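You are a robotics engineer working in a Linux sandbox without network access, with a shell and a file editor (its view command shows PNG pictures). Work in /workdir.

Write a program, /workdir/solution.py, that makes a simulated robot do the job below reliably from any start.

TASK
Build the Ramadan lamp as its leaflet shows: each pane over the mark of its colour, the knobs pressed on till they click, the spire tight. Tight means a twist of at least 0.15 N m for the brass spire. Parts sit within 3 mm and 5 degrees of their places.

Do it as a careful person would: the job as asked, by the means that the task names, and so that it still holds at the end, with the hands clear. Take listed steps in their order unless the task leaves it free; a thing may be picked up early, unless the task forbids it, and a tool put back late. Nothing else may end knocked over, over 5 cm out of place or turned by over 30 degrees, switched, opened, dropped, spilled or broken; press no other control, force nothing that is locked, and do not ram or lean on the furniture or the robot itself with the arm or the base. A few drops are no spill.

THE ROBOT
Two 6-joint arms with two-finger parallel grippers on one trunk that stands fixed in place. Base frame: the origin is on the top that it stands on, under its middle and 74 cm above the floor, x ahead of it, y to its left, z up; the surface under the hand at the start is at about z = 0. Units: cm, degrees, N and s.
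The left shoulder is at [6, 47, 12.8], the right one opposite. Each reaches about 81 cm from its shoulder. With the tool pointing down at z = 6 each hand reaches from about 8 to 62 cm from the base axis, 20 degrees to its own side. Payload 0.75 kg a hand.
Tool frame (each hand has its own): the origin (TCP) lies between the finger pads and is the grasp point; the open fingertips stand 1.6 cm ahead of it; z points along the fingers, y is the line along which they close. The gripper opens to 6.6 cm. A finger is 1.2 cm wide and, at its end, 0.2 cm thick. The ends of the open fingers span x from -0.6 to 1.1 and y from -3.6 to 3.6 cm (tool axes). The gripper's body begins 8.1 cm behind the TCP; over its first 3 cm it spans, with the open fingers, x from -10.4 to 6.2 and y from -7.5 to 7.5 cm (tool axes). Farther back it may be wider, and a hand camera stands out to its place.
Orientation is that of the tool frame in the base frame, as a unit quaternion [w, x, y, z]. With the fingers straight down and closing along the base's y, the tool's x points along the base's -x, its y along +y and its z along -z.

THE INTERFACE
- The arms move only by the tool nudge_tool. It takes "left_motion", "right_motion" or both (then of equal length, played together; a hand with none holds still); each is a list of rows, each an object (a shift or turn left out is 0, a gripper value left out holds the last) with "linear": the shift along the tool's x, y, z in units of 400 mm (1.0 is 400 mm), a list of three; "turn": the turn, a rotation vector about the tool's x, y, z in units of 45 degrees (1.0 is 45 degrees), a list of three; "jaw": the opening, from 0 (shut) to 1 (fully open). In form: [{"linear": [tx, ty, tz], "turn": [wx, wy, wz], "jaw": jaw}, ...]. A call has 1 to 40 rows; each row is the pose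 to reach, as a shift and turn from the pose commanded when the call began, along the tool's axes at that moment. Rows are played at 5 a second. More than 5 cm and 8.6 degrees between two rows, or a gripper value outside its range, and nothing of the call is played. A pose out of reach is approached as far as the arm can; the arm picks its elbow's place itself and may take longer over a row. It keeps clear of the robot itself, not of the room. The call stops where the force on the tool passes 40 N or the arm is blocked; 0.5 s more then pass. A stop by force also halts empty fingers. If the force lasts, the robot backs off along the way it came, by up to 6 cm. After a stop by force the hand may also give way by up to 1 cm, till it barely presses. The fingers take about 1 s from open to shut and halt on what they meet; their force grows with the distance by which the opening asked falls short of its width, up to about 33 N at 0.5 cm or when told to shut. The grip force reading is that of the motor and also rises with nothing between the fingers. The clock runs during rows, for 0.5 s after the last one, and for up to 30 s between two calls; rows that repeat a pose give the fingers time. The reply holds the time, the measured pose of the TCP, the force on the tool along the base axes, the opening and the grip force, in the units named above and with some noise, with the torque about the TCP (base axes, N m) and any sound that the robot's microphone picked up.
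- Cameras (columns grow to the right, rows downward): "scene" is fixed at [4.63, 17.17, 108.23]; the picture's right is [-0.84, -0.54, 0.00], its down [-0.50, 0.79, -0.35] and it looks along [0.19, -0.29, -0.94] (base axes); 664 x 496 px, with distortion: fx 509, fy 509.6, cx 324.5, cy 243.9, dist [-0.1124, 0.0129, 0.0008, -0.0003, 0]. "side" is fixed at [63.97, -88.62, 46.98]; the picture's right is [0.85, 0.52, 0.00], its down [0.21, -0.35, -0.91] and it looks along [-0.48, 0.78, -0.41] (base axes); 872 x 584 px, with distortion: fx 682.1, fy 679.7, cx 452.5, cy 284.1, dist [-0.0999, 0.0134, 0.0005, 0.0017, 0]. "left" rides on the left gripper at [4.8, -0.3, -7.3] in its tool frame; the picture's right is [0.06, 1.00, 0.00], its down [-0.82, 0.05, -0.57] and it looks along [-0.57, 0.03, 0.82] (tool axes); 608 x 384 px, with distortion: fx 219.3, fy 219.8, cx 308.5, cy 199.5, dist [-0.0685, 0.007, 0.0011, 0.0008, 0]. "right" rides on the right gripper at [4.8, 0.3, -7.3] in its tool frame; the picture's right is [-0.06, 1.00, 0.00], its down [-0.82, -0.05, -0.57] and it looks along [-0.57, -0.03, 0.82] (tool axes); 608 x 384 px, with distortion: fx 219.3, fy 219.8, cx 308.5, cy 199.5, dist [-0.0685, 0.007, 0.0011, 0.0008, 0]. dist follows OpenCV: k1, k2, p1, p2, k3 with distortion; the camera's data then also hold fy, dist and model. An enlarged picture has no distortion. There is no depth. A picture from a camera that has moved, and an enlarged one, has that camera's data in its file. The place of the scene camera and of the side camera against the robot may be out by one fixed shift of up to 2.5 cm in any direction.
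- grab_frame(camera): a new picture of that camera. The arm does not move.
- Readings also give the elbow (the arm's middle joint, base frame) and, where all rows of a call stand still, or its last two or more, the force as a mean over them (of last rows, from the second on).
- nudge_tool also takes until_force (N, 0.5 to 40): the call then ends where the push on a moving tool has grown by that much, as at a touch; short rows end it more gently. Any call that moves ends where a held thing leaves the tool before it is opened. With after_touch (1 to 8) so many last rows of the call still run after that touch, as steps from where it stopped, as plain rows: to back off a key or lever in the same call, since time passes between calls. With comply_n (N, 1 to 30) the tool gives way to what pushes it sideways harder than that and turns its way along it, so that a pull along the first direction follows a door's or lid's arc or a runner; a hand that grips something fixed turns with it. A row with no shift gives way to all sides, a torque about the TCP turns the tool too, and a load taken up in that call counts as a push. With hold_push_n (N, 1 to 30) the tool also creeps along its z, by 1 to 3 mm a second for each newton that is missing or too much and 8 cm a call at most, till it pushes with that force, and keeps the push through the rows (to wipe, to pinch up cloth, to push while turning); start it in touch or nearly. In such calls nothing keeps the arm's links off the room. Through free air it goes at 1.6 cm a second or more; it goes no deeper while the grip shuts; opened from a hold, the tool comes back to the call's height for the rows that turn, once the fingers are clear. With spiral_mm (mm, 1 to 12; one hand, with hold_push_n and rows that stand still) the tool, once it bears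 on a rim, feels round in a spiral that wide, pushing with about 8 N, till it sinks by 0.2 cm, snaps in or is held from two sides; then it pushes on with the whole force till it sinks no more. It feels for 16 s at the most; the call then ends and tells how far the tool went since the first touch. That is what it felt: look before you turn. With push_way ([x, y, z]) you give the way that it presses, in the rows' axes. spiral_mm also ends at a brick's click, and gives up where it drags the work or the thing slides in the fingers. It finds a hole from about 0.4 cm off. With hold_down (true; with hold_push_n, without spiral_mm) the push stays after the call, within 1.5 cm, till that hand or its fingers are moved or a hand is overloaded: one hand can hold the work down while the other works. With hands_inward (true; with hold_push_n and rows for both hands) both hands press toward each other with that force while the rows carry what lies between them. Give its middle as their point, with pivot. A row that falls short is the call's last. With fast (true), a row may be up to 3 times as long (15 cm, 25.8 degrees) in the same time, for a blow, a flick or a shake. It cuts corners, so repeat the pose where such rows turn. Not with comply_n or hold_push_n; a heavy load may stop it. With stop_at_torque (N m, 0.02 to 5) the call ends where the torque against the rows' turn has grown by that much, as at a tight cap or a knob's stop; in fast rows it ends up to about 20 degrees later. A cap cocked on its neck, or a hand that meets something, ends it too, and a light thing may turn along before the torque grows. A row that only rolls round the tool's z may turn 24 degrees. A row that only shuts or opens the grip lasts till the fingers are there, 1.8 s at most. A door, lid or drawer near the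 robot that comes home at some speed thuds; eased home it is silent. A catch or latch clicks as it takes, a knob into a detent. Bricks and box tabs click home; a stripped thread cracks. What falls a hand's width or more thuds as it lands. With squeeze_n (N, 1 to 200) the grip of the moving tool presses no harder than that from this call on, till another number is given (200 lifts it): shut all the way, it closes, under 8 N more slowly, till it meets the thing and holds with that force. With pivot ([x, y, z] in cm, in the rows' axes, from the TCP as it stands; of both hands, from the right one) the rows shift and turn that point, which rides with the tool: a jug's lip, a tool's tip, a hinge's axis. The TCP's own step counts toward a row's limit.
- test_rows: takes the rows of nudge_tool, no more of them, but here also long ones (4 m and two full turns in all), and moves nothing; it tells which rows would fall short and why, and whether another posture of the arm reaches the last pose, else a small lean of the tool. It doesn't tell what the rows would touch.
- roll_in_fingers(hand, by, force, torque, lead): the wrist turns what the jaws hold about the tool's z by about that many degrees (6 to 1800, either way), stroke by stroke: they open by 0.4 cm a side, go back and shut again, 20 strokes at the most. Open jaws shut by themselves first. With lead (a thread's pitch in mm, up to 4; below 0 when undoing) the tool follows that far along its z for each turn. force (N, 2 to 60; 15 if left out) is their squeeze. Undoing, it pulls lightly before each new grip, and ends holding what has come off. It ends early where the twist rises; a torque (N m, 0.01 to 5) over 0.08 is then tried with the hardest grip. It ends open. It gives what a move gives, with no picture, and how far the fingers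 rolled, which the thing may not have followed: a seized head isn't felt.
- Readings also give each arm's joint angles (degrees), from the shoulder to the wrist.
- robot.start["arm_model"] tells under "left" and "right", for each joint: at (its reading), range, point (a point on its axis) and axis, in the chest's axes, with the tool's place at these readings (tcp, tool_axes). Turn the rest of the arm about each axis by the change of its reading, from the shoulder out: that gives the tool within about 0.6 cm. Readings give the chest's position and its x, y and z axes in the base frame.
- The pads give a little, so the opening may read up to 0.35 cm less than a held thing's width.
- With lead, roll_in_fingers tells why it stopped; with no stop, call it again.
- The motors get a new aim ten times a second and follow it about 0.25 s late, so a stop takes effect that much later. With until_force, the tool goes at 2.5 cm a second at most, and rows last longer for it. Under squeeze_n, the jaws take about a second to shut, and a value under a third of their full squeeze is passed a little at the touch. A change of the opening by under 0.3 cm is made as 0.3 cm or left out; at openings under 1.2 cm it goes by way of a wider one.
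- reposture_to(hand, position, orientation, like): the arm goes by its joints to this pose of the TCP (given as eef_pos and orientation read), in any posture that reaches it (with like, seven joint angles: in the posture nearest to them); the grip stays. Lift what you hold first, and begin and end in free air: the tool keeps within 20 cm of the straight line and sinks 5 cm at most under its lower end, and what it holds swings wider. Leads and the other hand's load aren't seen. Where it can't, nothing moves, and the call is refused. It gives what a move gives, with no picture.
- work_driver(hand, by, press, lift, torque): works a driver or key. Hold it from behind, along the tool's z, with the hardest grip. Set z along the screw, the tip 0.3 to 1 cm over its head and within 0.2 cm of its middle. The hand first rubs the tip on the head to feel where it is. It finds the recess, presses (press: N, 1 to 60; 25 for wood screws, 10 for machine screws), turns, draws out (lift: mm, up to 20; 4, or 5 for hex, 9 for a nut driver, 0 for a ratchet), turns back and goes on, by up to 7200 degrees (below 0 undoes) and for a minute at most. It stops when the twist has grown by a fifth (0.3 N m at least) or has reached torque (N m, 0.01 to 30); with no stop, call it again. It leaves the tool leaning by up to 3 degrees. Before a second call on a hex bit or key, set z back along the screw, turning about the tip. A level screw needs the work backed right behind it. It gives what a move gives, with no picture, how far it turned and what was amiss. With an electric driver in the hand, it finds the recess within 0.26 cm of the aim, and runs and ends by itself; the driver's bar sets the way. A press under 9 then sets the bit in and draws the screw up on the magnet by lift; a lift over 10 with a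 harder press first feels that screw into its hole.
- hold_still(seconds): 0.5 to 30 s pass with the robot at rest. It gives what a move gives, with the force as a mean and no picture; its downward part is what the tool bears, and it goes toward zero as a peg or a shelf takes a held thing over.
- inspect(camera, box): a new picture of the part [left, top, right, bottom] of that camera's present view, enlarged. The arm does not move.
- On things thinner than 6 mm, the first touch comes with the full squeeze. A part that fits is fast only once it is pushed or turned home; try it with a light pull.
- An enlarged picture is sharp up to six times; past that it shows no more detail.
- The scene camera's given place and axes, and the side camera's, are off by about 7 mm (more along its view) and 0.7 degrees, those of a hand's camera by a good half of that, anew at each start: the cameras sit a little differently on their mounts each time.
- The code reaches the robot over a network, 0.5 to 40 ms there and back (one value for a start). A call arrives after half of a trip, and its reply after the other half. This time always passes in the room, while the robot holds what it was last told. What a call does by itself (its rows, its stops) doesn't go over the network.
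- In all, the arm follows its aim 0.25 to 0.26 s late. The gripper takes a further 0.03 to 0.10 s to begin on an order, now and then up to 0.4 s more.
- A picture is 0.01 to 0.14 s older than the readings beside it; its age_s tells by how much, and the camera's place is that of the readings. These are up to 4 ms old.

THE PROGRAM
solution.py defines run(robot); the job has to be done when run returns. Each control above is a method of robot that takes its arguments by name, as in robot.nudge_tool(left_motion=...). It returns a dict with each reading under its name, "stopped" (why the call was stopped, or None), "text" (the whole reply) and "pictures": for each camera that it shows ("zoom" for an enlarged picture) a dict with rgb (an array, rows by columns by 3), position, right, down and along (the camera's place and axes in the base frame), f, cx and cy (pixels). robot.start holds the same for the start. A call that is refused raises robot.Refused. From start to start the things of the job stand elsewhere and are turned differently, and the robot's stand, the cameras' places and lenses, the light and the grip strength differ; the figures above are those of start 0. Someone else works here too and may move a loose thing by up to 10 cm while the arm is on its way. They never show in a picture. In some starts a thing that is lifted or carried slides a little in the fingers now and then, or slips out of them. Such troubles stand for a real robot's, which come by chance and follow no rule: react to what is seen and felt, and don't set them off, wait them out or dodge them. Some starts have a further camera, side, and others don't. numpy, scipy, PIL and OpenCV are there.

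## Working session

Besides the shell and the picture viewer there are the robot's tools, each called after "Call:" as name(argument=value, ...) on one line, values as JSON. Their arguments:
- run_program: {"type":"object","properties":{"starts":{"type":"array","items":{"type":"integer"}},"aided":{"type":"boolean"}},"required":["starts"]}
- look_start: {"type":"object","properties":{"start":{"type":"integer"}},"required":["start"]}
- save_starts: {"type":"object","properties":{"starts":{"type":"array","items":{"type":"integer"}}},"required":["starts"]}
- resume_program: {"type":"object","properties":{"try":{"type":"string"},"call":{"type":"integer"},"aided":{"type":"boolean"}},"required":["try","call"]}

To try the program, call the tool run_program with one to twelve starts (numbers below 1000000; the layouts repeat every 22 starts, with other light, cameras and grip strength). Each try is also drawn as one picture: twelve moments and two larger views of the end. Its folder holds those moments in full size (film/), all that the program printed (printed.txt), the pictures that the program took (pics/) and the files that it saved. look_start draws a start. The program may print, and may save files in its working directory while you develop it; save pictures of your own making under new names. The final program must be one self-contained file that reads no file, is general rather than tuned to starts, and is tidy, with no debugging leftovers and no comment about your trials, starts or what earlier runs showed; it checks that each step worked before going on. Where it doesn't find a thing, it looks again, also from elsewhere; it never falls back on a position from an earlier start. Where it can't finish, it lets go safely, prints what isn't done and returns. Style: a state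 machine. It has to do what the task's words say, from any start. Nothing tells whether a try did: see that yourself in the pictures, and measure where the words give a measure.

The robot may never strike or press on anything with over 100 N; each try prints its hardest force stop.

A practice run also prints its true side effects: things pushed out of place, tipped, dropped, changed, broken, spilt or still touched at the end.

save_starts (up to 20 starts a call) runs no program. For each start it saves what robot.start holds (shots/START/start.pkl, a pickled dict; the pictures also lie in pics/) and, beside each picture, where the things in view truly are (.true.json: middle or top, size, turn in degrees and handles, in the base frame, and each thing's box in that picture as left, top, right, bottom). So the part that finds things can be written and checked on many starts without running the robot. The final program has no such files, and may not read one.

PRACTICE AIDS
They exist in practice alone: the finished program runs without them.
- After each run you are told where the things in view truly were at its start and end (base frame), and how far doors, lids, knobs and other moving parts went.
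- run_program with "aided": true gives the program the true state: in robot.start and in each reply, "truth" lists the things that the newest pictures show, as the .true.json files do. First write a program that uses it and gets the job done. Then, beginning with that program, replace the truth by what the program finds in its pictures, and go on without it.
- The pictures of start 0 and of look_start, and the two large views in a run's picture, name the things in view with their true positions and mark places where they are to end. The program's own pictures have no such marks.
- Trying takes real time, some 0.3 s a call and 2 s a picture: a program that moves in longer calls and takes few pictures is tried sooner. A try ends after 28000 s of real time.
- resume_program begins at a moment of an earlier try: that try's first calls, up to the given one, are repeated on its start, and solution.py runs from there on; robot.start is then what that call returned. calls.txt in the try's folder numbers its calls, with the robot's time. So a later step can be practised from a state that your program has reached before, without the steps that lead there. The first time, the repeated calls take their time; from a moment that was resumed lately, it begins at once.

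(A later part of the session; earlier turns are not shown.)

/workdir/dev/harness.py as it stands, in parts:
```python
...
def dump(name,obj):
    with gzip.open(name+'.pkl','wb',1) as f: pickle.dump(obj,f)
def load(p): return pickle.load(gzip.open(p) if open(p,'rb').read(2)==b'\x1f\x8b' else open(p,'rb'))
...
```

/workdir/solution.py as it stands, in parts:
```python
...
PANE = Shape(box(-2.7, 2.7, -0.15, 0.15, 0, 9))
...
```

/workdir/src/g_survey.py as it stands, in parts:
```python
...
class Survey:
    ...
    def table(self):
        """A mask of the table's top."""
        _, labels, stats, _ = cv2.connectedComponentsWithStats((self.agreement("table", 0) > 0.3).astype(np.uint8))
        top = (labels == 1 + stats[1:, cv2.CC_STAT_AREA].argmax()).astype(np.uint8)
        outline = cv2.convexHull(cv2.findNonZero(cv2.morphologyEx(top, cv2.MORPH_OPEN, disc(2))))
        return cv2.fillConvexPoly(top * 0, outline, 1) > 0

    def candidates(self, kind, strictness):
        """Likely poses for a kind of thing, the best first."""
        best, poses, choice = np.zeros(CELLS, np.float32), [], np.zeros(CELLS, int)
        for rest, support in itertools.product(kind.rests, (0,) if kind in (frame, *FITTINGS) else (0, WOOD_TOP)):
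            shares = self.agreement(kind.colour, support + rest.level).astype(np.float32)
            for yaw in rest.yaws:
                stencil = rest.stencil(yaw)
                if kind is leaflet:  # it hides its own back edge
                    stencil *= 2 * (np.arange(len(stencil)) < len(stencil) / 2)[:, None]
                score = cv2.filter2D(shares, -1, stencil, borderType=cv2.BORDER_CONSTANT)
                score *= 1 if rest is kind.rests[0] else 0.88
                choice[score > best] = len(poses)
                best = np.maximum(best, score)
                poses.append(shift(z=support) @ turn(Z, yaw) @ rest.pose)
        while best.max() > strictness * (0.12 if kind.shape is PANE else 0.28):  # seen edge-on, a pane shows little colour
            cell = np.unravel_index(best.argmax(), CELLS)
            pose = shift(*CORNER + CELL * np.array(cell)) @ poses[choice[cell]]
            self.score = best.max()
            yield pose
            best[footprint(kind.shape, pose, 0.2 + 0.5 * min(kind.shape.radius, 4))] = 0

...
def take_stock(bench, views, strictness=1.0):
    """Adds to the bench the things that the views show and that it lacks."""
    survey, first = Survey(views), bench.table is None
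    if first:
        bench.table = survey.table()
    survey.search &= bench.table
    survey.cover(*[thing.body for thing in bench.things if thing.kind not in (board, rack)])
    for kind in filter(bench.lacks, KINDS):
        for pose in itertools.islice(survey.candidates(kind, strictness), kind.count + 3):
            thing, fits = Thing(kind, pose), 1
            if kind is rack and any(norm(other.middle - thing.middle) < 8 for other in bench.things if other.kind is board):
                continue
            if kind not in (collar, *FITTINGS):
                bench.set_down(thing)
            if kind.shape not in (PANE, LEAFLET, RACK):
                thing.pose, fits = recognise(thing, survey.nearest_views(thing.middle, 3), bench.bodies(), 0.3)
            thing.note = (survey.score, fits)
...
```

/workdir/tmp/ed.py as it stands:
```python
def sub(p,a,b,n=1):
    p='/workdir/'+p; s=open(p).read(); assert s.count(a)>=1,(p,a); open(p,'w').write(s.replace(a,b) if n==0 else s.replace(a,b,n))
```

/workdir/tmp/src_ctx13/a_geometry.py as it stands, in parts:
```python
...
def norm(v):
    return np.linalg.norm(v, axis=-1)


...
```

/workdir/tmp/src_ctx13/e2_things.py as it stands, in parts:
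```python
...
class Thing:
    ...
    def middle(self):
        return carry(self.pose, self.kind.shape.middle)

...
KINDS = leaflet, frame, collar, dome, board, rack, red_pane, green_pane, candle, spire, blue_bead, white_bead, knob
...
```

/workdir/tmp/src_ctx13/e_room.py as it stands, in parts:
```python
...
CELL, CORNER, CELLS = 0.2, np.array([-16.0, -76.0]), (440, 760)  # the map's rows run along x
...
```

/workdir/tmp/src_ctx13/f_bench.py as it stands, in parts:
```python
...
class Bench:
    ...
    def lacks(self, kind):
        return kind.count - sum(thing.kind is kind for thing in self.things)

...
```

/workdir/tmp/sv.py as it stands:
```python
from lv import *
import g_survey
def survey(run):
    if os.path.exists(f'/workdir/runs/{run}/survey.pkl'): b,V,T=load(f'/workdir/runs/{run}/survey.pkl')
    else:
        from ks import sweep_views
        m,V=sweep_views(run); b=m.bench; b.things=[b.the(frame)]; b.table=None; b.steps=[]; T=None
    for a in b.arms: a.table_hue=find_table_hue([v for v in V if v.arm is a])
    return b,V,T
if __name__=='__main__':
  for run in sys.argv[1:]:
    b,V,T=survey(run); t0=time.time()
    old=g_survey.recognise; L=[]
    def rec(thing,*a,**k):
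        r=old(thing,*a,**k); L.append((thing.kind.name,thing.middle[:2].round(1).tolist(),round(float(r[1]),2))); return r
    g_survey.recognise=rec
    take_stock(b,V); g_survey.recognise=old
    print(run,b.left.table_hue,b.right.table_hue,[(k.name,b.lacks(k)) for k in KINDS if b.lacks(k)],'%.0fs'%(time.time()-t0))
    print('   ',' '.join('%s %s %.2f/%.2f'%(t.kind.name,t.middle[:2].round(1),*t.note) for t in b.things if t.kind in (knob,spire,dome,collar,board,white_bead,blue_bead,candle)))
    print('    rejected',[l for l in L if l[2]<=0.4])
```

```bash
cd /workdir/tmp && python - <<'E'
import cv2,numpy as np
ims=[cv2.imread(f'tb_052_start{n}.png') for n in (170,136,114,192)]
print(ims[0].shape)
cv2.imwrite('m.png',np.vstack([np.hstack(ims[:2]),np.hstack(ims[2:])]))
E
cat ../src/f_bench.py | head -220
```

```text
(440, 760, 3)
from e2_things import *

# --------------------------------------------------------------------------------------- the bench

WHOLE_TABLE = [(x, y * side) for side in (1, -1) for y, row in ((48, (54, 37, 20)), (28, (3, 20, 37, 54)), (6, (54, 37, 20, 3)))
               for x in row]


def places_round(point, radius):
    return point[:2] + radius * np.array([(0, 0), (1, 0), (0.3, 1), (-0.8, 0.6), (-0.8, -0.6), (0.3, -1)])


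def unseen_ground():
    """Heights to keep above while the table has not been looked at."""
    return np.maximum(16 + 2.2 * np.maximum(map_points()[..., 0] - 50, 0), robot_ground())


def robot_ground():
    """Heights of the camera mast, which leans back, and of the arms' feet."""
    x, y = np.moveaxis(map_points(), -1, 0)
    mast, foot = np.hypot(np.maximum(x, 0), y), np.hypot(np.maximum(x - 6, 0), abs(y) - 47)
    return np.select([mast < 2.6, mast < 3.7, mast < 4.9, (foot < 5.5) & (x > 0), foot < 6.9, foot < 10.6],
                     [np.maximum(17 - 2.9 * x, 12), 12, 7, 21, 9.5, 1.0], 0).astype(np.float32)


class Bench:
    """What is known of the table, and the arms' safe ways over it."""

    def __init__(self, robot):
        self.left, self.right = self.arms = [Arm(robot, "left"), Arm(robot, "right")]
        self.ground = unseen_ground()
        self.table = None  # a mask of its top on the map
        self.things = []
        self.steps = []  # the leaflet's steps, each a list of seats
        self.haze = np.zeros(CELLS, np.float32)  # heights that a lost thing may reach
        self.setbacks = 0  # since the last part was fitted

    @property
    def seats(self):
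        return sum(self.steps, [])

    @property
    def lamp(self):
        """The frame and all that is on it."""
        return [self.the(frame)] + [seat.thing for seat in self.seats if seat.thing]

    @property
    def loose(self):
        return [thing for thing in self.things if thing not in self.lamp]

    def move_lamp(self, pose):
        change = shift(*pose[:2, 3]) @ turn(Z, heading(pose[:3, 0])) @ inv(self.the(frame).pose)
        for thing in self.lamp:
            thing.pose = change @ thing.pose

    def whims(self, shape):
        """Random costs, so that a choice that has failed is not made again and again."""
        return np.random.default_rng().random(shape) * min(0.6 * self.setbacks, 3)

    def forget(self, thing):
        self.things.remove(thing)
        self.haze[footprint(*thing.body, 10)] = thing.kind.shape.corners[:, 2].max() + WOOD_TOP

    def lacks(self, kind):
        return kind.count - sum(thing.kind is kind for thing in self.things)

    def the(self, kind):
        return next(thing for thing in self.things if thing.kind is kind)

    def pose_of(self, seat):
        return self.the(seat.base).pose @ seat.place

    def set_down(self, thing):
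        """Gives a thing the height of the top that lies under it."""
        cell = cells(thing.middle)
        on_wood = any(footprint(*other.body, 0)[cell] for other in self.things if other.kind in (board, rack))
        top = WOOD_TOP if on_wood else min(self.ground[cell], WOOD_TOP) if thing.kind is collar else robot_ground()[cell]
        thing.pose = shift(z=top - thing.support) @ thing.pose

    def other(self, arm):
        return self.right if arm is self.left else self.left

    def bodies(self, *without):
        return [thing.body for thing in self.things if thing not in without]

    def obstacles(self, *without):
        return Obstacles(np.maximum(self.ground, self.haze), self.bodies(*without, self.left.held, self.right.held))

    def room(self, *without, avoid=False):
        """For each cell of the map, how far the bare table reaches round it."""
        taken = np.any([footprint(*body, 0) for body in self.bodies(*without)], 0) | avoid
        return cv2.distanceTransform((self.table & (self.ground == 0) & ~taken).astype(np.uint8), cv2.DIST_L2, 5) * CELL

    def roomy(self, arm, alone=False):
        """A test for joint readings at which the arm and its load may travel."""
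        obstacles, other = self.obstacles(), self.other(arm)
        load = carry(arm.grip, arm.held.kind.shape.skin(1.0)) if arm.held else None
        points = coarse_points(other, other.q)
        least = 0 if alone else min(ARMS_APART, apart(arm, arm.q, points) - 0.4)
        return lambda q: is_clear(arm, q, obstacles, load) & (apart(arm, q, points) > least)

    def back_out(self, arm):
        """Raises the hand, straight up if it can, till it has room to travel."""
        roomy, tool = self.roomy(arm, alone=True), arm.tool
        if roomy(arm.q).all():
            return
        homeward = unit((arm.shoulder - tool)[:3, 3] * (1, 1, 0))
        routes = [arm.solve(shift(*np.outer(unit(way), np.arange(0, 24, 0.7))) @ tool)
                  for way in (UP, UP - tool[:3, 2], UP + homeward, UP - homeward, UP + unit(tool[:3, 3] * (1, 1, 0)), homeward)]
        routes.append(np.clip(arm.q - np.outer(np.arange(35), np.eye(6)[1]), LOWEST + 1, HIGHEST - 1))  # by the shoulder alone
        choices = []
        for route in routes:
            route = route[passable(arm.q, route)]
            good = roomy(route)
            if good.any():
                spare = off_body(arm, route[:good.argmax() + 1], arm.width)
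                choices.append((np.any(spare < np.minimum(spare[0] + 0.1 * np.arange(len(spare)), 0.4)), route[:len(spare)]))
        if choices:
            arm.follow(sorted(choices, key=lambda choice: choice[0])[max(arm.balks - 1, 0) % len(choices)][1], 2.0)

    def go(self, arm, q):
        self.back_out(arm)
        arm.realign()
        ends = [[end, *arm.solve(shift(z=[4, 9, 15]) @ arm.links(end)[2])] for end in (arm.q, q)]
        arm.follow(find_route(*ends, self.roomy(arm)))

    def come_to(self, arm, tool, way, distance):
        """Brings the hand to a distance from a pose, travelling the last of it along the way toward that pose."""
        for rise in (way, UP):
            poses = shift(*np.outer(rise, np.arange(0, 22, 0.5))) @ shift(*way * distance) @ tool
            q = arm.solve(poses)
            q = q[np.logical_and.accumulate(allowed(q))]
            good = self.roomy(arm)(q) & np.logical_and.accumulate(off_body(arm, q, arm.width) > -0.2)
            if good.any():
                break
        else:
            arm.sore.append(arm.solve(tool))
            raise Setback("no room for the hand to come in")
        first = good.argmax()
        first += first > 0 and good[first + 1:first + 2].any()
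        self.go(arm, q[first])
        arm.settle(poses[first], 0.25, tries=2)
        if first:
            arm.step_to(poses[0], 1.0)

    def park(self, arm):
        side = np.sign(arm.shoulder[1, 3])
        q = arm.solve(shift(26, 42 * side, 29) @ turn(Y, 180))
        if abs(q - arm.q).max() > 5:
            self.go(arm, q)

    def viewpoints(self, arm, point, distances, slants, pitch=24):
        """Joint readings and camera poses that show a point in the part of the picture above the fingers."""
        distance, slant, azimuth, roll = grid(distances, slants, np.arange(0, 360, 30), np.arange(0, 360, 30))
        cameras = (shift(*point) @ turn(Z, azimuth) @ turn(Y, slant) @ shift(z=distance) @ turn(X, 180)
                   @ turn(Z, roll) @ turn(X, -pitch))[(slant > 0) | (azimuth == 0)]
        q = arm.solve(cameras @ inv(arm.eye))
        return q[allowed(q)], cameras[allowed(q)]

    def face(self, arm, thing, distances, slants, liking=lambda ways: 0, strokes=(0,)):
        """Moves a camera to where it sees most of a thing; liking rates the directions from the thing to it.
        It leaves room for the other hand to rise and sink by the strokes."""
        q, cameras = self.viewpoints(arm, thing.middle, distances, slants)
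        other = self.other(arm)
        swept = carry(shift(z=strokes), coarse_points(other, other.q))
        places, place = np.unique(cameras[:, :3, 3].round(2), axis=0, return_inverse=True)
        points = carry(thing.pose, thing.kind.shape.skin(thing.kind.shape.radius / 2))
        blockers = self.bodies(thing) + other.bodies
        hidden = np.array([np.any([shape.hides(shift(*-eye) @ pose, points - eye) for shape, pose in blockers], 0).mean()
                           for eye in places])
        rays = cameras[:, :3, 3] - thing.middle
        cost = (4 * hidden + self.whims(len(places)) / 3)[place.ravel()] + norm(rays) / 15 - liking(unit(rays))
        cost += norm(q - arm.q) / 500 + balanced(q)
        roomy = self.roomy(arm)
        for batch in np.array_split(q[np.argsort(cost)], len(q) // 60 + 1):
            for choice in batch[roomy(batch) & (apart(arm, batch, swept) > ARMS_APART + 0.5)][:1]:
                return self.go(arm, choice)
        raise Setback(f"the {arm.side} camera cannot face the {thing.kind.name}")

    def take_over(self, arm, opening=JAW):
        """Makes an empty hand ready for work, with the other one out of its way."""
        self.back_out(arm)
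        self.park(self.other(arm))
        arm.set_jaw(opening)

    def sweep(self, places=WHOLE_TABLE):
        """Wide pictures of these places on the table."""
        views = []
        for place in places:
            arm = self.left if place[1] > 0 else self.right
            arm = self.other(arm) if arm.held else arm
            self.take_over(arm)
            q, cameras = self.viewpoints(arm, (*place, 0), [34, 38], [0, 10, 20, 30], 28)
            cost = norm(cameras[:, :2, 3] - place) + 15 * abs(cameras[:, 0, 0]) + 0.03 * norm(q - arm.q)
            q = q[np.argsort(cost + 4 * self.whims(len(q)))[:150]]
            for choice in q[self.roomy(arm)(q)][:1]:
                self.go(arm, choice)
                views.append(photograph(arm))
        return views


def seen_from_above(view, image, height):
    """A picture of a view laid onto the map at a height."""
    lens = np.array([[view.focal, 0, view.centre[0]], [0, view.focal, view.centre[1]], [0, 0, 1]])
    plane = np.array([[0, CELL, CORNER[0]], [CELL, 0, CORNER[1]], [0, 0, height], [0, 0, 1]])
    return cv2.warpPerspective(image, lens @ inv(view.pose)[:3] @ plane, CELLS[::-1], flags=cv2.INTER_LINEAR | cv2.WARP_INVERSE_MAP)


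def spot_frame(views):
    """The frame is the only brass thing that fills a disc as wide as its deck."""
    guesses = []
    for view in views:
        brass = seen_from_above(view, view.tint("brass"), DECK - 1)
        filled = cv2.filter2D(brass, -1, disc(6.6) / disc(6.6).sum())
        cell = np.unravel_index(filled.argmax(), CELLS)
        guesses.append((filled[cell], CORNER + CELL * np.array(cell), view))
    found = []
    for _, place, view in sorted(guesses, key=lambda guess: -guess[0])[:4]:
        for yaw in (0, 20, 40):
            found.append(measure_frame(view, shift(*place) @ turn(Z, yaw), 1.0, 8))
```

View /workdir/tmp/m.png

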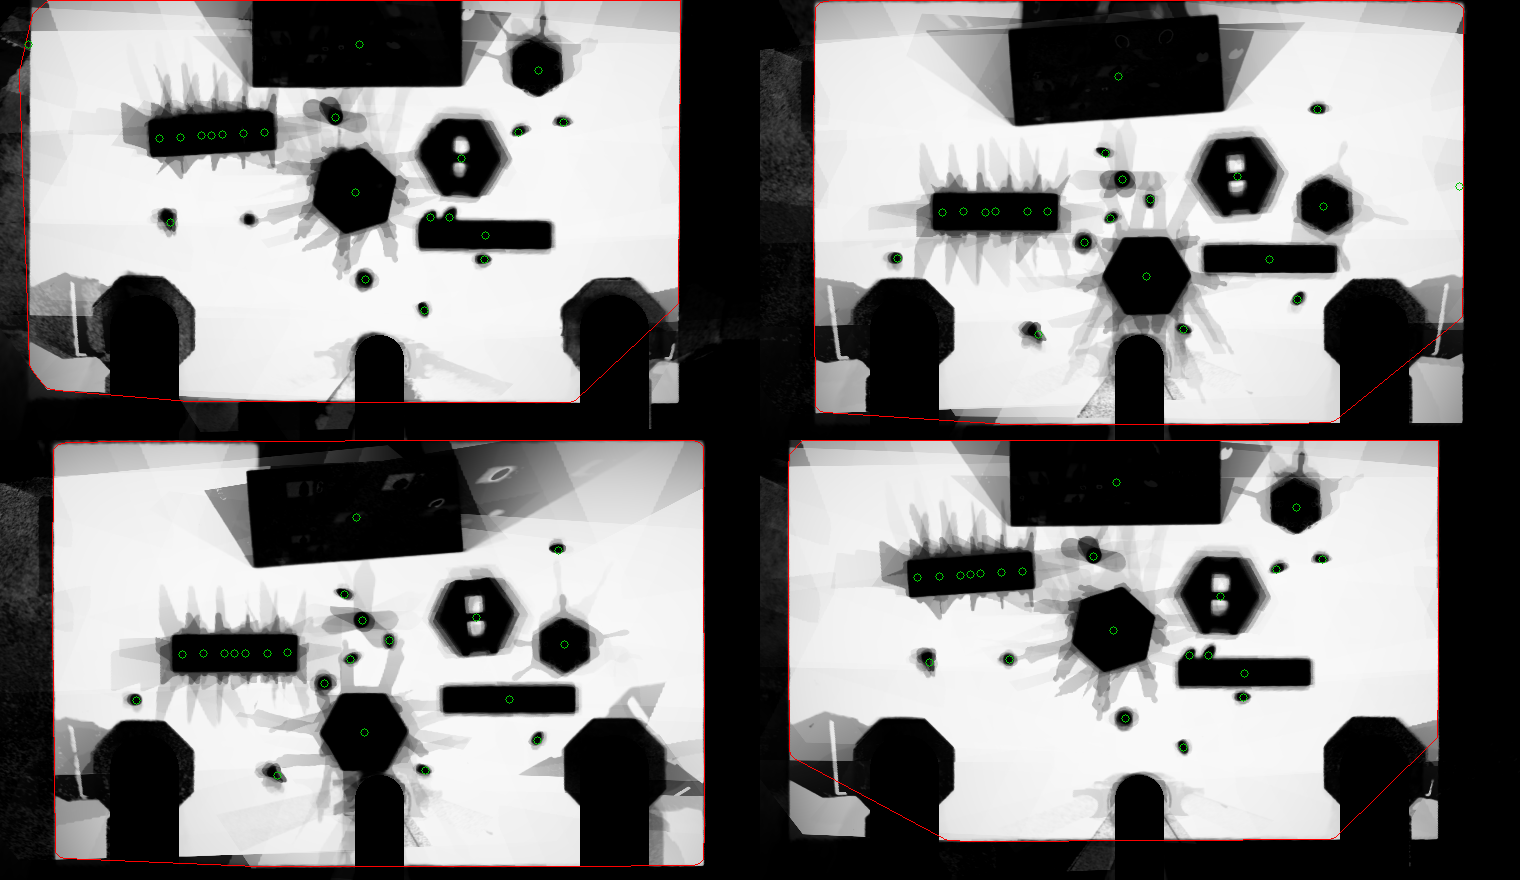

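```bash
cd /workdir && grep -n "\.search\|Survey(\|take_stock\|\.note\|\.score" src/*.py; grep -n "\.search\|Survey(\|take_stock\|\.note\|\.score" solution.py; cat build.py; head -5 runs/052_start170/calls.txt; cat runs/052_start170/printed.txt; ls runs/*/survey.pkl; cat tmp/ks.py | head -40
```

```text
src/d_vision.py:136:        edge = np.searchsorted(total, marks)
src/g_survey.py:11:        self.tints, self.search = {}, robot_ground() < 2
src/g_survey.py:29:        return (np.exp((total[..., 0] + 0.06 * np.log(0.12)) / (total[..., 1] + 0.06)) - 0.12) / 0.88 * self.search
src/g_survey.py:55:            self.score = best.max()
src/g_survey.py:86:def take_stock(bench, views, strictness=1.0):
src/g_survey.py:88:    survey, first = Survey(views), bench.table is None
src/g_survey.py:91:    survey.search &= bench.table
src/g_survey.py:102:            thing.note = (survey.score, fits)
src/j_machine.py:50:        take_stock(bench, views)
src/j_machine.py:62:            return self.search
src/j_machine.py:81:            return self.search
src/j_machine.py:122:        take_stock(bench, views, 1 if near else np.interp(bench.setbacks, [2, 7], [1, 0.65]))
src/j_machine.py:127:            return self.search
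646:        edge = np.searchsorted(total, marks)
1421:        self.tints, self.search = {}, robot_ground() < 2
1439:        return (np.exp((total[..., 0] + 0.06 * np.log(0.12)) / (total[..., 1] + 0.06)) - 0.12) / 0.88 * self.search
1495:def take_stock(bench, views, strictness=1.0):
1497:    survey, first = Survey(views), bench.table is None
1500:    survey.search &= bench.table
2193:        take_stock(bench, views)
2204:            return self.search
2223:            return self.search
2263:        take_stock(bench, views, 1 if near else np.interp(bench.setbacks, [2, 7], [1, 0.65]))
2267:            return self.search
"""concatenates src/*.py into one self-contained file: build.py [out]"""
import ast,re,sys
ORDER='a_geometry c_shapes b_arm d_vision e_room e2_things f_bench g_survey h_plan i_skills j_machine'.split()
parts=[]
for name in ORDER:
    text=open(f'/workdir/src/{name}.py').read(); lines=text.split('\n'); drop=set()
    for node in ast.walk(ast.parse(text)):
        gone=False
        if isinstance(node,ast.ImportFrom) and node.module in ORDER: gone=True
        if isinstance(node,ast.Expr) and isinstance(node.value,ast.Call) and getattr(node.value.func,'id','')=='note': gone=True
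        if isinstance(node,ast.FunctionDef) and node.name=='note': gone=True
        if isinstance(node,ast.Assign) and ast.unparse(node.targets[0]) in('LISTENERS','thing.note','self.score','plan.cost'): gone=True
        if gone: drop|=set(range(node.lineno-1,node.end_lineno))
    parts.append('\n'.join(l for i,l in enumerate(lines) if i not in drop).strip('\n'))
out=re.sub(r'\n{4,}','\n\n\n','\n\n\n'.join(parts))+'\n'
tree=ast.parse(out)
assert 'note' not in re.findall(r'\w+',out)
# unused names
defs=[n.name for n in ast.walk(tree) if isinstance(n,(ast.FunctionDef,ast.ClassDef))]+[t.id for n in tree.body if isinstance(n,ast.Assign) for x in n.targets for t in ast.walk(x) if isinstance(t,ast.Name)]
words=re.findall(r'\w+',out)
print('unused:',[d for d in defs if words.count(d)<2 and not d.startswith('__')])
for f in ast.walk(tree):
    if isinstance(f,ast.FunctionDef):
        st={n.id for n in ast.walk(f) if isinstance(n,ast.Name) and isinstance(n.ctx,ast.Store)}|{a.arg for a in f.args.args}; ld={n.id for n in ast.walk(f) if isinstance(n,ast.Name) and isinstance(n.ctx,ast.Load)}
        if st-ld-{'_','self'}: print('unused local in',f.name,st-ld-{'_','self'})
open(sys.argv[1] if len(sys.argv)>1 else '/workdir/solution.py','w').write(out)
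print(out.count('\n'),'lines; longest',max(map(len,out.split('\n'))))
1 2.9 s nudge_tool
2 9.9 s nudge_tool
3 10.9 s hold_still
4 11.0 s inspect
5 17.2 s nudge_tool
[] 16
runs/049_start104/survey.pkl
runs/049_start105/survey.pkl
runs/049_start106/survey.pkl
runs/049_start107/survey.pkl
runs/049_start108/survey.pkl
runs/049_start109/survey.pkl
runs/049_start126/survey.pkl
runs/049_start148/survey.pkl
runs/052_start100/survey.pkl
runs/052_start102/survey.pkl
runs/052_start113/survey.pkl
runs/052_start114/survey.pkl
runs/052_start136/survey.pkl
runs/052_start158/survey.pkl
runs/052_start170/survey.pkl
runs/052_start192/survey.pkl
from lv import *
def sweep_views(run):
    d='/workdir/runs/'+run
    n=int(re.search(r'(\d+) \d+s stock',open(d+'/log.txt').read()).group(1)); m=machine(run,n); b=m.bench
    files=sorted(glob.glob(d+'/pics/*_zoom.json'),key=lambda f:int(os.path.basename(f).split('_')[0]))[:22]
    V=[]
    for k,f in enumerate(files):
        p=json.load(open(f)); p['rgb']=cv2.imread(f[:-4]+'png')[...,::-1].copy()
        a=b.left if k<11 else b.right; w=a.width; a.width=6.6; V.append(View(a,p)); a.width=w
    return m,V
if __name__=='__main__':
  for run in sys.argv[1:]:
    m,V=sweep_views(run); b=m.bench; S=Survey(V); small=[t for t in b.things if t.kind in (knob,spire)]
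    S.cover(*[t.body for t in b.things if t.kind not in (board,rack,knob,spire)]); out=[]; t0=time.time()
    for t in small:
        vs=S.nearest_views(t.middle,3); r=[]
        for kind in (knob,spire):
            d=Thing(kind,shift(*t.middle[:2],t.support)@kind.rests[0].pose)
            r.append(recognise(d,vs,b.bodies(t),0.3,True)[1])
        out.append('%s %.2f/%.2f'%(t.kind.name[0],*r))
    print(run[4:],' '.join(out),'%.0fs'%(time.time()-t0),flush=True)
```

```bash
cd /workdir && cat src/j_machine.py
```

```text
from i_skills import *

# ------------------------------------------------------------------------------- the state machine

PATIENCE = 16  # setbacks in a row before the job is given up


class Builder:
    """Each state is a method that does one step and gives the next state."""

    def __init__(self, robot):
        self.bench = Bench(robot)
        self.marks = None  # how red each side's mark is
        self.pulls = 12  # how often the frame may yet be pulled
        self.haul = None  # the arm, the grip and the frame's poses for the next pull
        self.task = None  # the part to fetch, its seats and a mask of the ground to keep off
        self.move = None
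        self.trouble = None
        self.lost = None  # the thing that has to be found before the work goes on

    def run(self, state, refusal):
        while state and self.bench.setbacks <= PATIENCE:
            note("state", state.__name__, machine=self)
            try:
                state = state()
            except (Setback, refusal) as trouble:
                self.report(trouble)
                state = self.recover
        self.finish()

    def report(self, trouble):
        note("SETBACK", trouble)
        print(f"Setback at {max(arm.reply['time_s'] for arm in self.bench.arms):.0f} s: {str(trouble).split(';')[0]}.")
        self.trouble = trouble
        self.bench.setbacks += 1

    def take_bearings(self):
        bench = self.bench
        views = bench.sweep()
        for arm in bench.arms:
            arm.table_hue = find_table_hue([view for view in views if view.arm is arm])
        pose, close = calibrate(bench, spot_frame(views))
        for view in views + close:
            view.place()
        self.marks = read_marks(views + close, pose)
        reddest = np.sort(self.marks)
        if reddest[3] - reddest[2] < 0.3:
            raise Setback("the marks cannot be read")
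        bench.things = [Thing(frame, pose)]
        take_stock(bench, views)
        bench.steps = seats_of_lamp([red_pane if mark >= reddest[3] else green_pane for mark in self.marks])
        bench.setbacks = 0
        note("stock", self.marks, [(kind.name, bench.lacks(kind)) for kind in KINDS if bench.lacks(kind)])
        return self.choose

    def choose(self):
        """Decides what comes next."""
        bench = self.bench
        if self.lost in bench.lamp:
            return self.find_lamp
        if bench.haze.any():
            return self.search
        if any(arm.held for arm in bench.arms):
            return self.reconsider
        pull = self.pulls and all(thing.kind is not collar for thing in bench.lamp) and plan_pull(bench)
        if pull:
            *self.haul, in_the_way = pull
            in_the_way = [thing for thing in in_the_way if thing.setbacks < 3]
            if not in_the_way:
                return self.pull
            self.task = in_the_way[0], [], np.any([footprint(FRAME, pose, 3) for pose in self.haul[2][::2]], 0)
            return self.fetch
        self.pulls = 0
        seats = next(filter(None, ([seat for seat in step if not seat.done] for step in bench.steps)), None)
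        if not seats:
            return None
        if any(seat.thing for seat in seats):
            return self.check
        loose = [thing for thing in bench.loose if any(seat.kind is thing.kind for seat in seats)]
        if not loose:
            return self.search
        thing = min(loose, key=lambda thing: thing.setbacks)
        self.task = thing, [seat for seat in seats if seat.kind is thing.kind], False
        return self.fetch

    def pull(self):
        self.pulls -= 1
        self.task, self.lost = None, self.bench.the(frame)
        pull_frame(self.bench, *self.haul)
        return self.find_lamp

    def find_lamp(self):
        """Measures the frame anew, first where it should be, then round that place."""
        bench, lamp = self.bench, self.bench.the(frame)
        arm = min(bench.arms, key=lambda arm: (arm.held is not None, norm(arm.tool[:3, 3] - lamp.middle)))
        bench.take_over(arm)
        bench.face(arm, lamp, [28, 34], [15, 30])
        views, hidden = [photograph(arm, lamp.middle, 13)], [thing.body for thing in bench.lamp[1:]]
        sightings = [Sighting(views[0], *lamp.body, hidden)]
        search_edges(sightings, lamp.pose, ARM_DOUBT * 2, [2, 2, 0, 0, 0, 15], 3)
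        pose = sightings[0].pose
        note("lamp", six_of(pose), round(agreeing(sightings), 2), sightings=sightings)
        if agreeing(sightings) < 0.6:
            bench.haze[footprint(*lamp.body, 10)] = max(thing.top for thing in bench.lamp)
            views += bench.sweep(places_round(lamp.middle, 10))
            poses = spot_frame(views) @ SIXFOLD
            turned = abs(wrap(heading(poses[:, :3, 0]) - heading(lamp.pose[:3, 0])))
            pose = poses[np.argmax([read_marks(views, pose) @ self.marks for pose in poses] - turned / 200)]
        bench.move_lamp(pose)
        bench.haze[:], self.lost = 0, None
        return self.choose

    def search(self):
        """Looks for what is missing: round the place where it was last, all over the table, and then on its seat."""
        bench, near = self.bench, self.lost and self.bench.setbacks < 6
        views = bench.sweep(places_round(self.lost.middle, 9) if near else WHOLE_TABLE)
        if not near:
            bench.things = bench.lamp + [thing for thing in bench.loose if thing.kind in FITTINGS]
        elif self.lost.kind.shape is PANE:  # the whole rack may have moved
            bench.things = bench.lamp + [thing for thing in bench.loose
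                                         if thing.kind.shape not in (PANE, RACK) or norm(thing.middle - self.lost.middle) > 13]
        take_stock(bench, views, 1 if near else np.interp(bench.setbacks, [2, 7], [1, 0.65]))
        self.lost = None
        missing = [kind.name for kind in KINDS if kind not in FITTINGS and bench.lacks(kind)]
        note("searched", near, missing)
        if missing and near:
            return self.search
        bench.haze[:] = 0
        seat = self.move and self.move.seat
        was_there = seat and norm((self.move.thing.pose - bench.pose_of(seat))[:2, 3]) < 3
        if was_there and not seat.thing and seat.kind.name in missing:
            seat.thing = self.move.thing = Thing(seat.kind, bench.pose_of(seat))
            bench.things.append(seat.thing)
        elif missing:
            raise Setback(f"the {missing[0]} is not to be found")
        return self.choose

    def fetch(self):
        examine(self.bench, self.task[0])
        try:
            self.move = plan(self.bench, *self.task)
        except HemmedIn:
            return self.make_room
        note("move", self.move.arm.side, round(180 - lean(self.move.thing.pose @ self.move.twin @ self.move.grip.pose)), round(180 - lean((self.bench.pose_of(self.move.seat) if self.move.seat else np.eye(4)) @ self.move.goal @ self.move.grip.pose)), "seat" if self.move.seat else self.move.goal[:3, 3])
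        grasp(self.bench, self.move)
        lift(self.bench, self.move.arm)
        return self.deliver

    def make_room(self):
        """Pushes a part into the open, once the parts round it have had their turn."""
        thing = self.task[0]
        self.bench.setbacks += 1
        thing.setbacks += 1
        if thing.setbacks > 1:
            push_out(self.bench, thing)
            examine(self.bench, thing)
        return self.choose

    def reconsider(self):
        """Finds a new goal for a part that is in the fingers after a setback; now and then that is the table."""
        thing, seats, avoid = self.task
        self.move = plan(self.bench, thing, seats if thing.setbacks % 3 else [], avoid, self.move)
        note("move on", self.move.seat is not None)
        return self.deliver

    def deliver(self):
        move = self.move
        if not move.seat:
            put_down(self.bench, move)
            return self.choose
        move.arm.clicked = False
        insert(self.bench, move)
        return self.fasten

    def regrip(self):
        """Takes hold of a part that is on its seat: to tighten it, or to take it off and try again."""
        bench, seat = self.bench, self.move.seat
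        self.move = plan_on_seat(bench, seat, seat.kind.grips)
        grasp(bench, self.move)
        if seat.kind is spire and sits(bench, seat, 0.6):
            return self.fasten
        if not draw_off(self.move.arm, seat.entry):
            raise Setback(f"the {seat.kind.name} sticks")
        seat.thing = None
        lift(bench, self.move.arm)
        return self.deliver

    def fasten(self):
        """Presses a knob home or screws the spire tight, and lets the part go."""
        bench, move = self.bench, self.move
        arm, seat = move.arm, move.seat
        seat.thing = move.thing
        if seat.kind is knob:
            press(arm, arm.grip[:3, 3], 27)
        seat.fast = seat.kind is not spire or screw(bench, move)
        let_go(arm, move.grip.opening)
        seat.thing.pose = bench.pose_of(seat)
        bench.back_out(arm)
        return self.check

    def press_home(self):
        """Presses a knob again that is on its pin but has not clicked."""
        self.move = plan_on_seat(self.bench, self.move.seat, KNOB_PRESSES)
        press_on_tip(self.bench, self.move)
        return self.check

    def check(self):
        """A knob is home when it has clicked; the other parts are measured on their seats."""
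        bench, arm, seat = self.bench, self.move.arm, self.move.seat
        self.task = seat.thing, [seat], False
        if seat.kind is knob and arm.clicked:
            return self.tick_off
        if not look_at_seat(bench, arm, seat):
            thing, seat.thing = seat.thing, None
            raise Lost(thing)
        if seat.kind is not knob and seat.fast and sits(bench, seat, 0.12 if seat.kind is spire else 0.25):
            return self.tick_off
        self.report(f"the {seat.kind.name} is not home")
        return self.press_home if seat.kind is knob and sits(bench, seat, 0.6) else self.regrip

    def tick_off(self):
        bench, seat = self.bench, self.move.seat
        seat.thing.pose, seat.done, bench.setbacks = bench.pose_of(seat), True, 0
        for arm in bench.arms:
            arm.sore, arm.berth, arm.clicked = [], 0.0, False
        return self.choose

    def recover(self):
        """Finds out where a setback has left things."""
        bench, lost = self.bench, getattr(self.trouble, "thing", None)
        if not bench.steps:
            return self.take_bearings
        for arm in bench.arms:
            arm.sore.append(arm.q)
            arm.berth = min(arm.berth + 0.5, 1.5) if "robot's body" in arm.reply["text"] else arm.berth / 2
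            if arm.held and arm.clicked:
                self.move.seat.thing = arm.held
            arm.ease()
            if arm.held in bench.lamp:
                let_go(arm, self.move.grip.opening)
                self.move.thing.pose = bench.pose_of(self.move.seat)
            elif arm.held and (isinstance(self.trouble, Dropped) or arm.width < 0.08):
                lost, arm.held = arm.held, None
                lost.pose = arm.tool @ arm.grip
        if self.task:
            self.task[0].setbacks += 1
        if lost in bench.lamp:
            self.pulls = max(self.pulls, 6)
        elif lost:
            bench.forget(lost)
        self.lost = lost or self.lost
        return self.choose

    def finish(self):
        """Puts down what is still held, takes the hands away and tells what is not done."""
        bench = self.bench
        for arm in sorted(bench.arms, key=lambda arm: arm.held is None):
            for attempt in range(4):
                try:
                    if arm.held:
                        put_down(bench, replace(self.move, goal=arm.held.rest) if attempt > 1 and arm.held.rest is not None
                                 else plan(bench, arm.held, begun=self.move))
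                    bench.park(arm)
                    break
                except (Setback, arm.robot.Refused) as trouble:
                    self.trouble = trouble
        left = [seat.kind.name for seat in bench.seats if not seat.done]
        if left or not bench.steps:
            print(f"Not done: {', '.join(left) or 'everything'} ({self.trouble}).")
        else:
            print("The lamp is built.")


def run(robot):
    builder = Builder(robot)
    builder.run(builder.take_bearings, robot.Refused)
```

```bash
cd /workdir/tmp && rm -rf src_v2 && cp -r ../src src_v2 && cat > sv3.py <<'E'
from sv import *
tag=sys.argv[1]
for run in sys.argv[2:]:
    b,V,T=survey(run)
    take_stock(b,V)
    json.dump([(t.kind.name,t.middle.round(2).tolist(),np.round(getattr(t,'note',(0,0)),2).tolist()) for t in b.things],open(f'stock_{tag}_{run}.json','w'))
    print(run,[(k.name,b.lacks(k)) for k in KINDS if b.lacks(k)],flush=True)
E
A=$(ls -d ../runs/049_* | xargs -n1 basename); B=$(ls -d ../runs/052_* | xargs -n1 basename)
(python sv3.py old $A > o1.txt 2>&1 & python sv3.py old $B > o2.txt 2>&1 & wait); cat o1.txt o2.txt
```

```text
049_start104 []
049_start105 []
049_start106 []
049_start107 []
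049_start108 []
049_start109 []
049_start126 []
049_start148 []
052_start100 []
052_start102 []
052_start113 []
052_start114 []
052_start136 []
052_start158 []
052_start170 []
052_start192 []
```

```bash
cd /workdir/tmp && python - <<'E'
from ed import sub
sub('src/g_survey.py','''    survey.search &= bench.table
''','''    inland = cv2.distanceTransform(bench.table.astype(np.uint8), cv2.DIST_L2, 5) * CELL
    survey.search = survey.search * bench.table * np.interp(inland, [2, 7], [0.4, 1])  # the floor shows beyond the edge
''')
E
diff src_v2/g_survey.py ../src/g_survey.py
A=$(ls -d ../runs/049_* | xargs -n1 basename); B=$(ls -d ../runs/052_* | xargs -n1 basename)
(python sv3.py new $A > o1.txt 2>&1 & python sv3.py new $B > o2.txt 2>&1 & wait); cat o1.txt o2.txt
cat > cmpst.py <<'E'
import json,glob,numpy as np
for f in sorted(glob.glob('stock_new_*.json')):
    n=json.load(open(f)); o=json.load(open(f.replace('_new_','_old_')))
    m=lambda a,L:any(a[0]==b[0] and np.linalg.norm(np.subtract(a[1],b[1]))<.15 for b in L)
    print(f[10:-5],len(o),len(n),'gone',[a for a in o if not m(a,n)],'new',[a for a in n if not m(a,o)], 'least pane',min(a[2][0] for a in n if 'pane' in a[0]))
E
python cmpst.py
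```

```text
91c91,92
<     survey.search &= bench.table
---
>     inland = cv2.distanceTransform(bench.table.astype(np.uint8), cv2.DIST_L2, 5) * CELL
>     survey.search = survey.search * bench.table * np.interp(inland, [2, 7], [0.4, 1])  # the floor shows beyond the edge
049_start104 []
049_start105 []
049_start106 []
049_start107 []
049_start108 []
049_start109 []
049_start126 []
049_start148 []
052_start100 []
052_start102 []
052_start113 []
052_start114 []
052_start136 []
052_start158 []
052_start170 []
052_start192 []
049_start104 22 22 gone [] new [] least pane 0.46
049_start105 22 22 gone [] new [] least pane 0.39
049_start106 22 22 gone [] new [] least pane 0.35
049_start107 22 22 gone [] new [] least pane 0.43
049_start108 22 22 gone [] new [] least pane 0.25
049_start109 22 22 gone [] new [] least pane 0.27
049_start126 22 22 gone [] new [] least pane 0.41
049_start148 22 22 gone [] new [] least pane 0.47
052_start100 22 22 gone [] new [] least pane 0.45
052_start102 22 22 gone [] new [] least pane 0.43
052_start113 22 22 gone [] new [] least pane 0.46
052_start114 22 22 gone [] new [] least pane 0.24
052_start136 22 22 gone [['green pane', [34.6, -64.0, 4.5], [0.27, 1.0]]] new [['green pane', [30.0, 26.6, 5.7], [0.27, 1.0]]] least pane 0.27
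052_start158 22 22 gone [] new [] least pane 0.33
052_start170 22 22 gone [['white bead', [63.13, 70.33, 0.8], [0.61, 0.59]]] new [['white bead', [27.78, 25.99, 0.8], [0.6, 0.61]]] least pane 0.46
052_start192 22 22 gone [] new [] least pane 0.44
```

```bash
cd /workdir && python - <<'E'
import json,glob,numpy as np
P=[]
for d in sorted(glob.glob('shots/*')):
    for f in glob.glob(d+'/**/*.true.json',recursive=True):
        t=json.load(open(f)); t=t if isinstance(t,list) else t.get('things',t.get('truth',[]))
        for k in t:
            c=k.get('centre') or k.get('top')
            if c is not None: P.append((k['name'],d,*c[:2]))
print(len({p[1] for p in P}),'starts')
for n in sorted({p[0] for p in P}):
    a=np.array([p[2:] for p in P if p[0]==n]); print('%-40s'%n[:40],a.min(0).round(0),a.max(0).round(0))
E
python build.py && diff tmp/final_v2.py solution.py; cp solution.py tmp/final_v3.py
```

```text
12 starts
battery candle                           [ 10. -10.] [43. 42.]
brass dome                               [ 30. -56.] [ 46. -28.]
corner knob                              [ -2. -37.] [54. 19.]
green pane                               [29.  7.] [49. 35.]
large blue bead                          [13. -5.] [47. 36.]
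red pane                                 [30. 19.] [48. 47.]
six-sided collar                         [ 34. -32.] [42. -8.]
six-sided frame                          [ 17. -12.] [38. 12.]
small white bead                         [ 11. -10.] [58. 58.]
unused: []
2415 lines; longest 138
1500c1500,1501
<     survey.search &= bench.table
---
>     inland = cv2.distanceTransform(bench.table.astype(np.uint8), cv2.DIST_L2, 5) * CELL
>     survey.search = survey.search * bench.table * np.interp(inland, [2, 7], [0.4, 1])  # the floor shows beyond the edge
```

```bash
cd /workdir/tmp && cp src_v2/g_survey.py ../src/g_survey.py && python - <<'E'
from ed import sub
sub('src/g_survey.py','''    survey.search &= bench.table
''','''    survey.search &= bench.table
    inland = cv2.distanceTransform(bench.table.astype(np.uint8), cv2.DIST_L2, 5) * CELL
    trust = np.interp(inland, [2, 5], [0.4, 1])  # at the table's edge the floor may pass for a part
''')
sub('src/g_survey.py','''survey.candidates(kind, strictness)''','''survey.candidates(kind, strictness, trust)''')
sub('src/g_survey.py','''    def candidates(self, kind, strictness):
        """Likely poses for a kind of thing, the best first."""''','''    def candidates(self, kind, strictness, trust):
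        """Likely poses for a kind of thing, the best first; trust is a map that weighs their order."""''')
sub('src/g_survey.py','''        while best.max() > strictness * (0.12 if kind.shape is PANE else 0.28):  # seen edge-on, a pane shows little colour
''','''        best *= trust * (best > strictness * (0.12 if kind.shape is PANE else 0.28))  # seen edge-on, a pane shows little colour
        while best.any():
''')
E
grep -n "candidates(" ../src/*.py
A=$(ls -d ../runs/049_* | xargs -n1 basename); B=$(ls -d ../runs/052_* | xargs -n1 basename)
(python sv3.py new $A > o1.txt 2>&1 & python sv3.py new $B > o2.txt 2>&1 & wait); cat o1.txt o2.txt | grep -v "\[\]$"; python cmpst.py
cd .. && python build.py && diff tmp/final_v2.py solution.py; cp solution.py tmp/final_v3.py
```

```text
../src/g_survey.py:38:    def candidates(self, kind, strictness, trust):
../src/g_survey.py:97:        for pose in itertools.islice(survey.candidates(kind, strictness, trust), kind.count + 3):
049_start104 22 22 gone [] new [] least pane 0.46
049_start105 22 22 gone [] new [] least pane 0.39
049_start106 22 22 gone [] new [] least pane 0.35
049_start107 22 22 gone [] new [] least pane 0.43
049_start108 22 22 gone [] new [] least pane 0.25
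049_start109 22 22 gone [] new [] least pane 0.27
049_start126 22 22 gone [] new [] least pane 0.41
049_start148 22 22 gone [] new [] least pane 0.47
052_start100 22 22 gone [] new [] least pane 0.45
052_start102 22 22 gone [] new [] least pane 0.43
052_start113 22 22 gone [] new [] least pane 0.46
052_start114 22 22 gone [] new [] least pane 0.24
052_start136 22 22 gone [['green pane', [34.6, -64.0, 4.5], [0.27, 1.0]]] new [['green pane', [30.0, 26.6, 5.7], [0.27, 1.0]]] least pane 0.27
052_start158 22 22 gone [] new [] least pane 0.33
052_start170 22 22 gone [['white bead', [63.13, 70.33, 0.8], [0.61, 0.59]]] new [['white bead', [27.78, 25.99, 0.8], [0.6, 0.61]]] least pane 0.46
052_start192 22 22 gone [] new [] least pane 0.44
unused: []
2417 lines; longest 138
1448,1449c1448,1449
<     def candidates(self, kind, strictness):
<         """Likely poses for a kind of thing, the best first."""
---
>     def candidates(self, kind, strictness, trust):
>         """Likely poses for a kind of thing, the best first; trust is a map that weighs their order."""
1462c1462,1463
<         while best.max() > strictness * (0.12 if kind.shape is PANE else 0.28):  # seen edge-on, a pane shows little colour
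---
>         best *= trust * (best > strictness * (0.12 if kind.shape is PANE else 0.28))  # seen edge-on, a pane shows little colour
>         while best.any():
1500a1502,1503
>     inland = cv2.distanceTransform(bench.table.astype(np.uint8), cv2.DIST_L2, 5) * CELL
>     trust = np.interp(inland, [2, 5], [0.4, 1])  # at the table's edge the floor may pass for a part
1503c1506
<         for pose in itertools.islice(survey.candidates(kind, strictness), kind.count + 3):
---
>         for pose in itertools.islice(survey.candidates(kind, strictness, trust), kind.count + 3):
```

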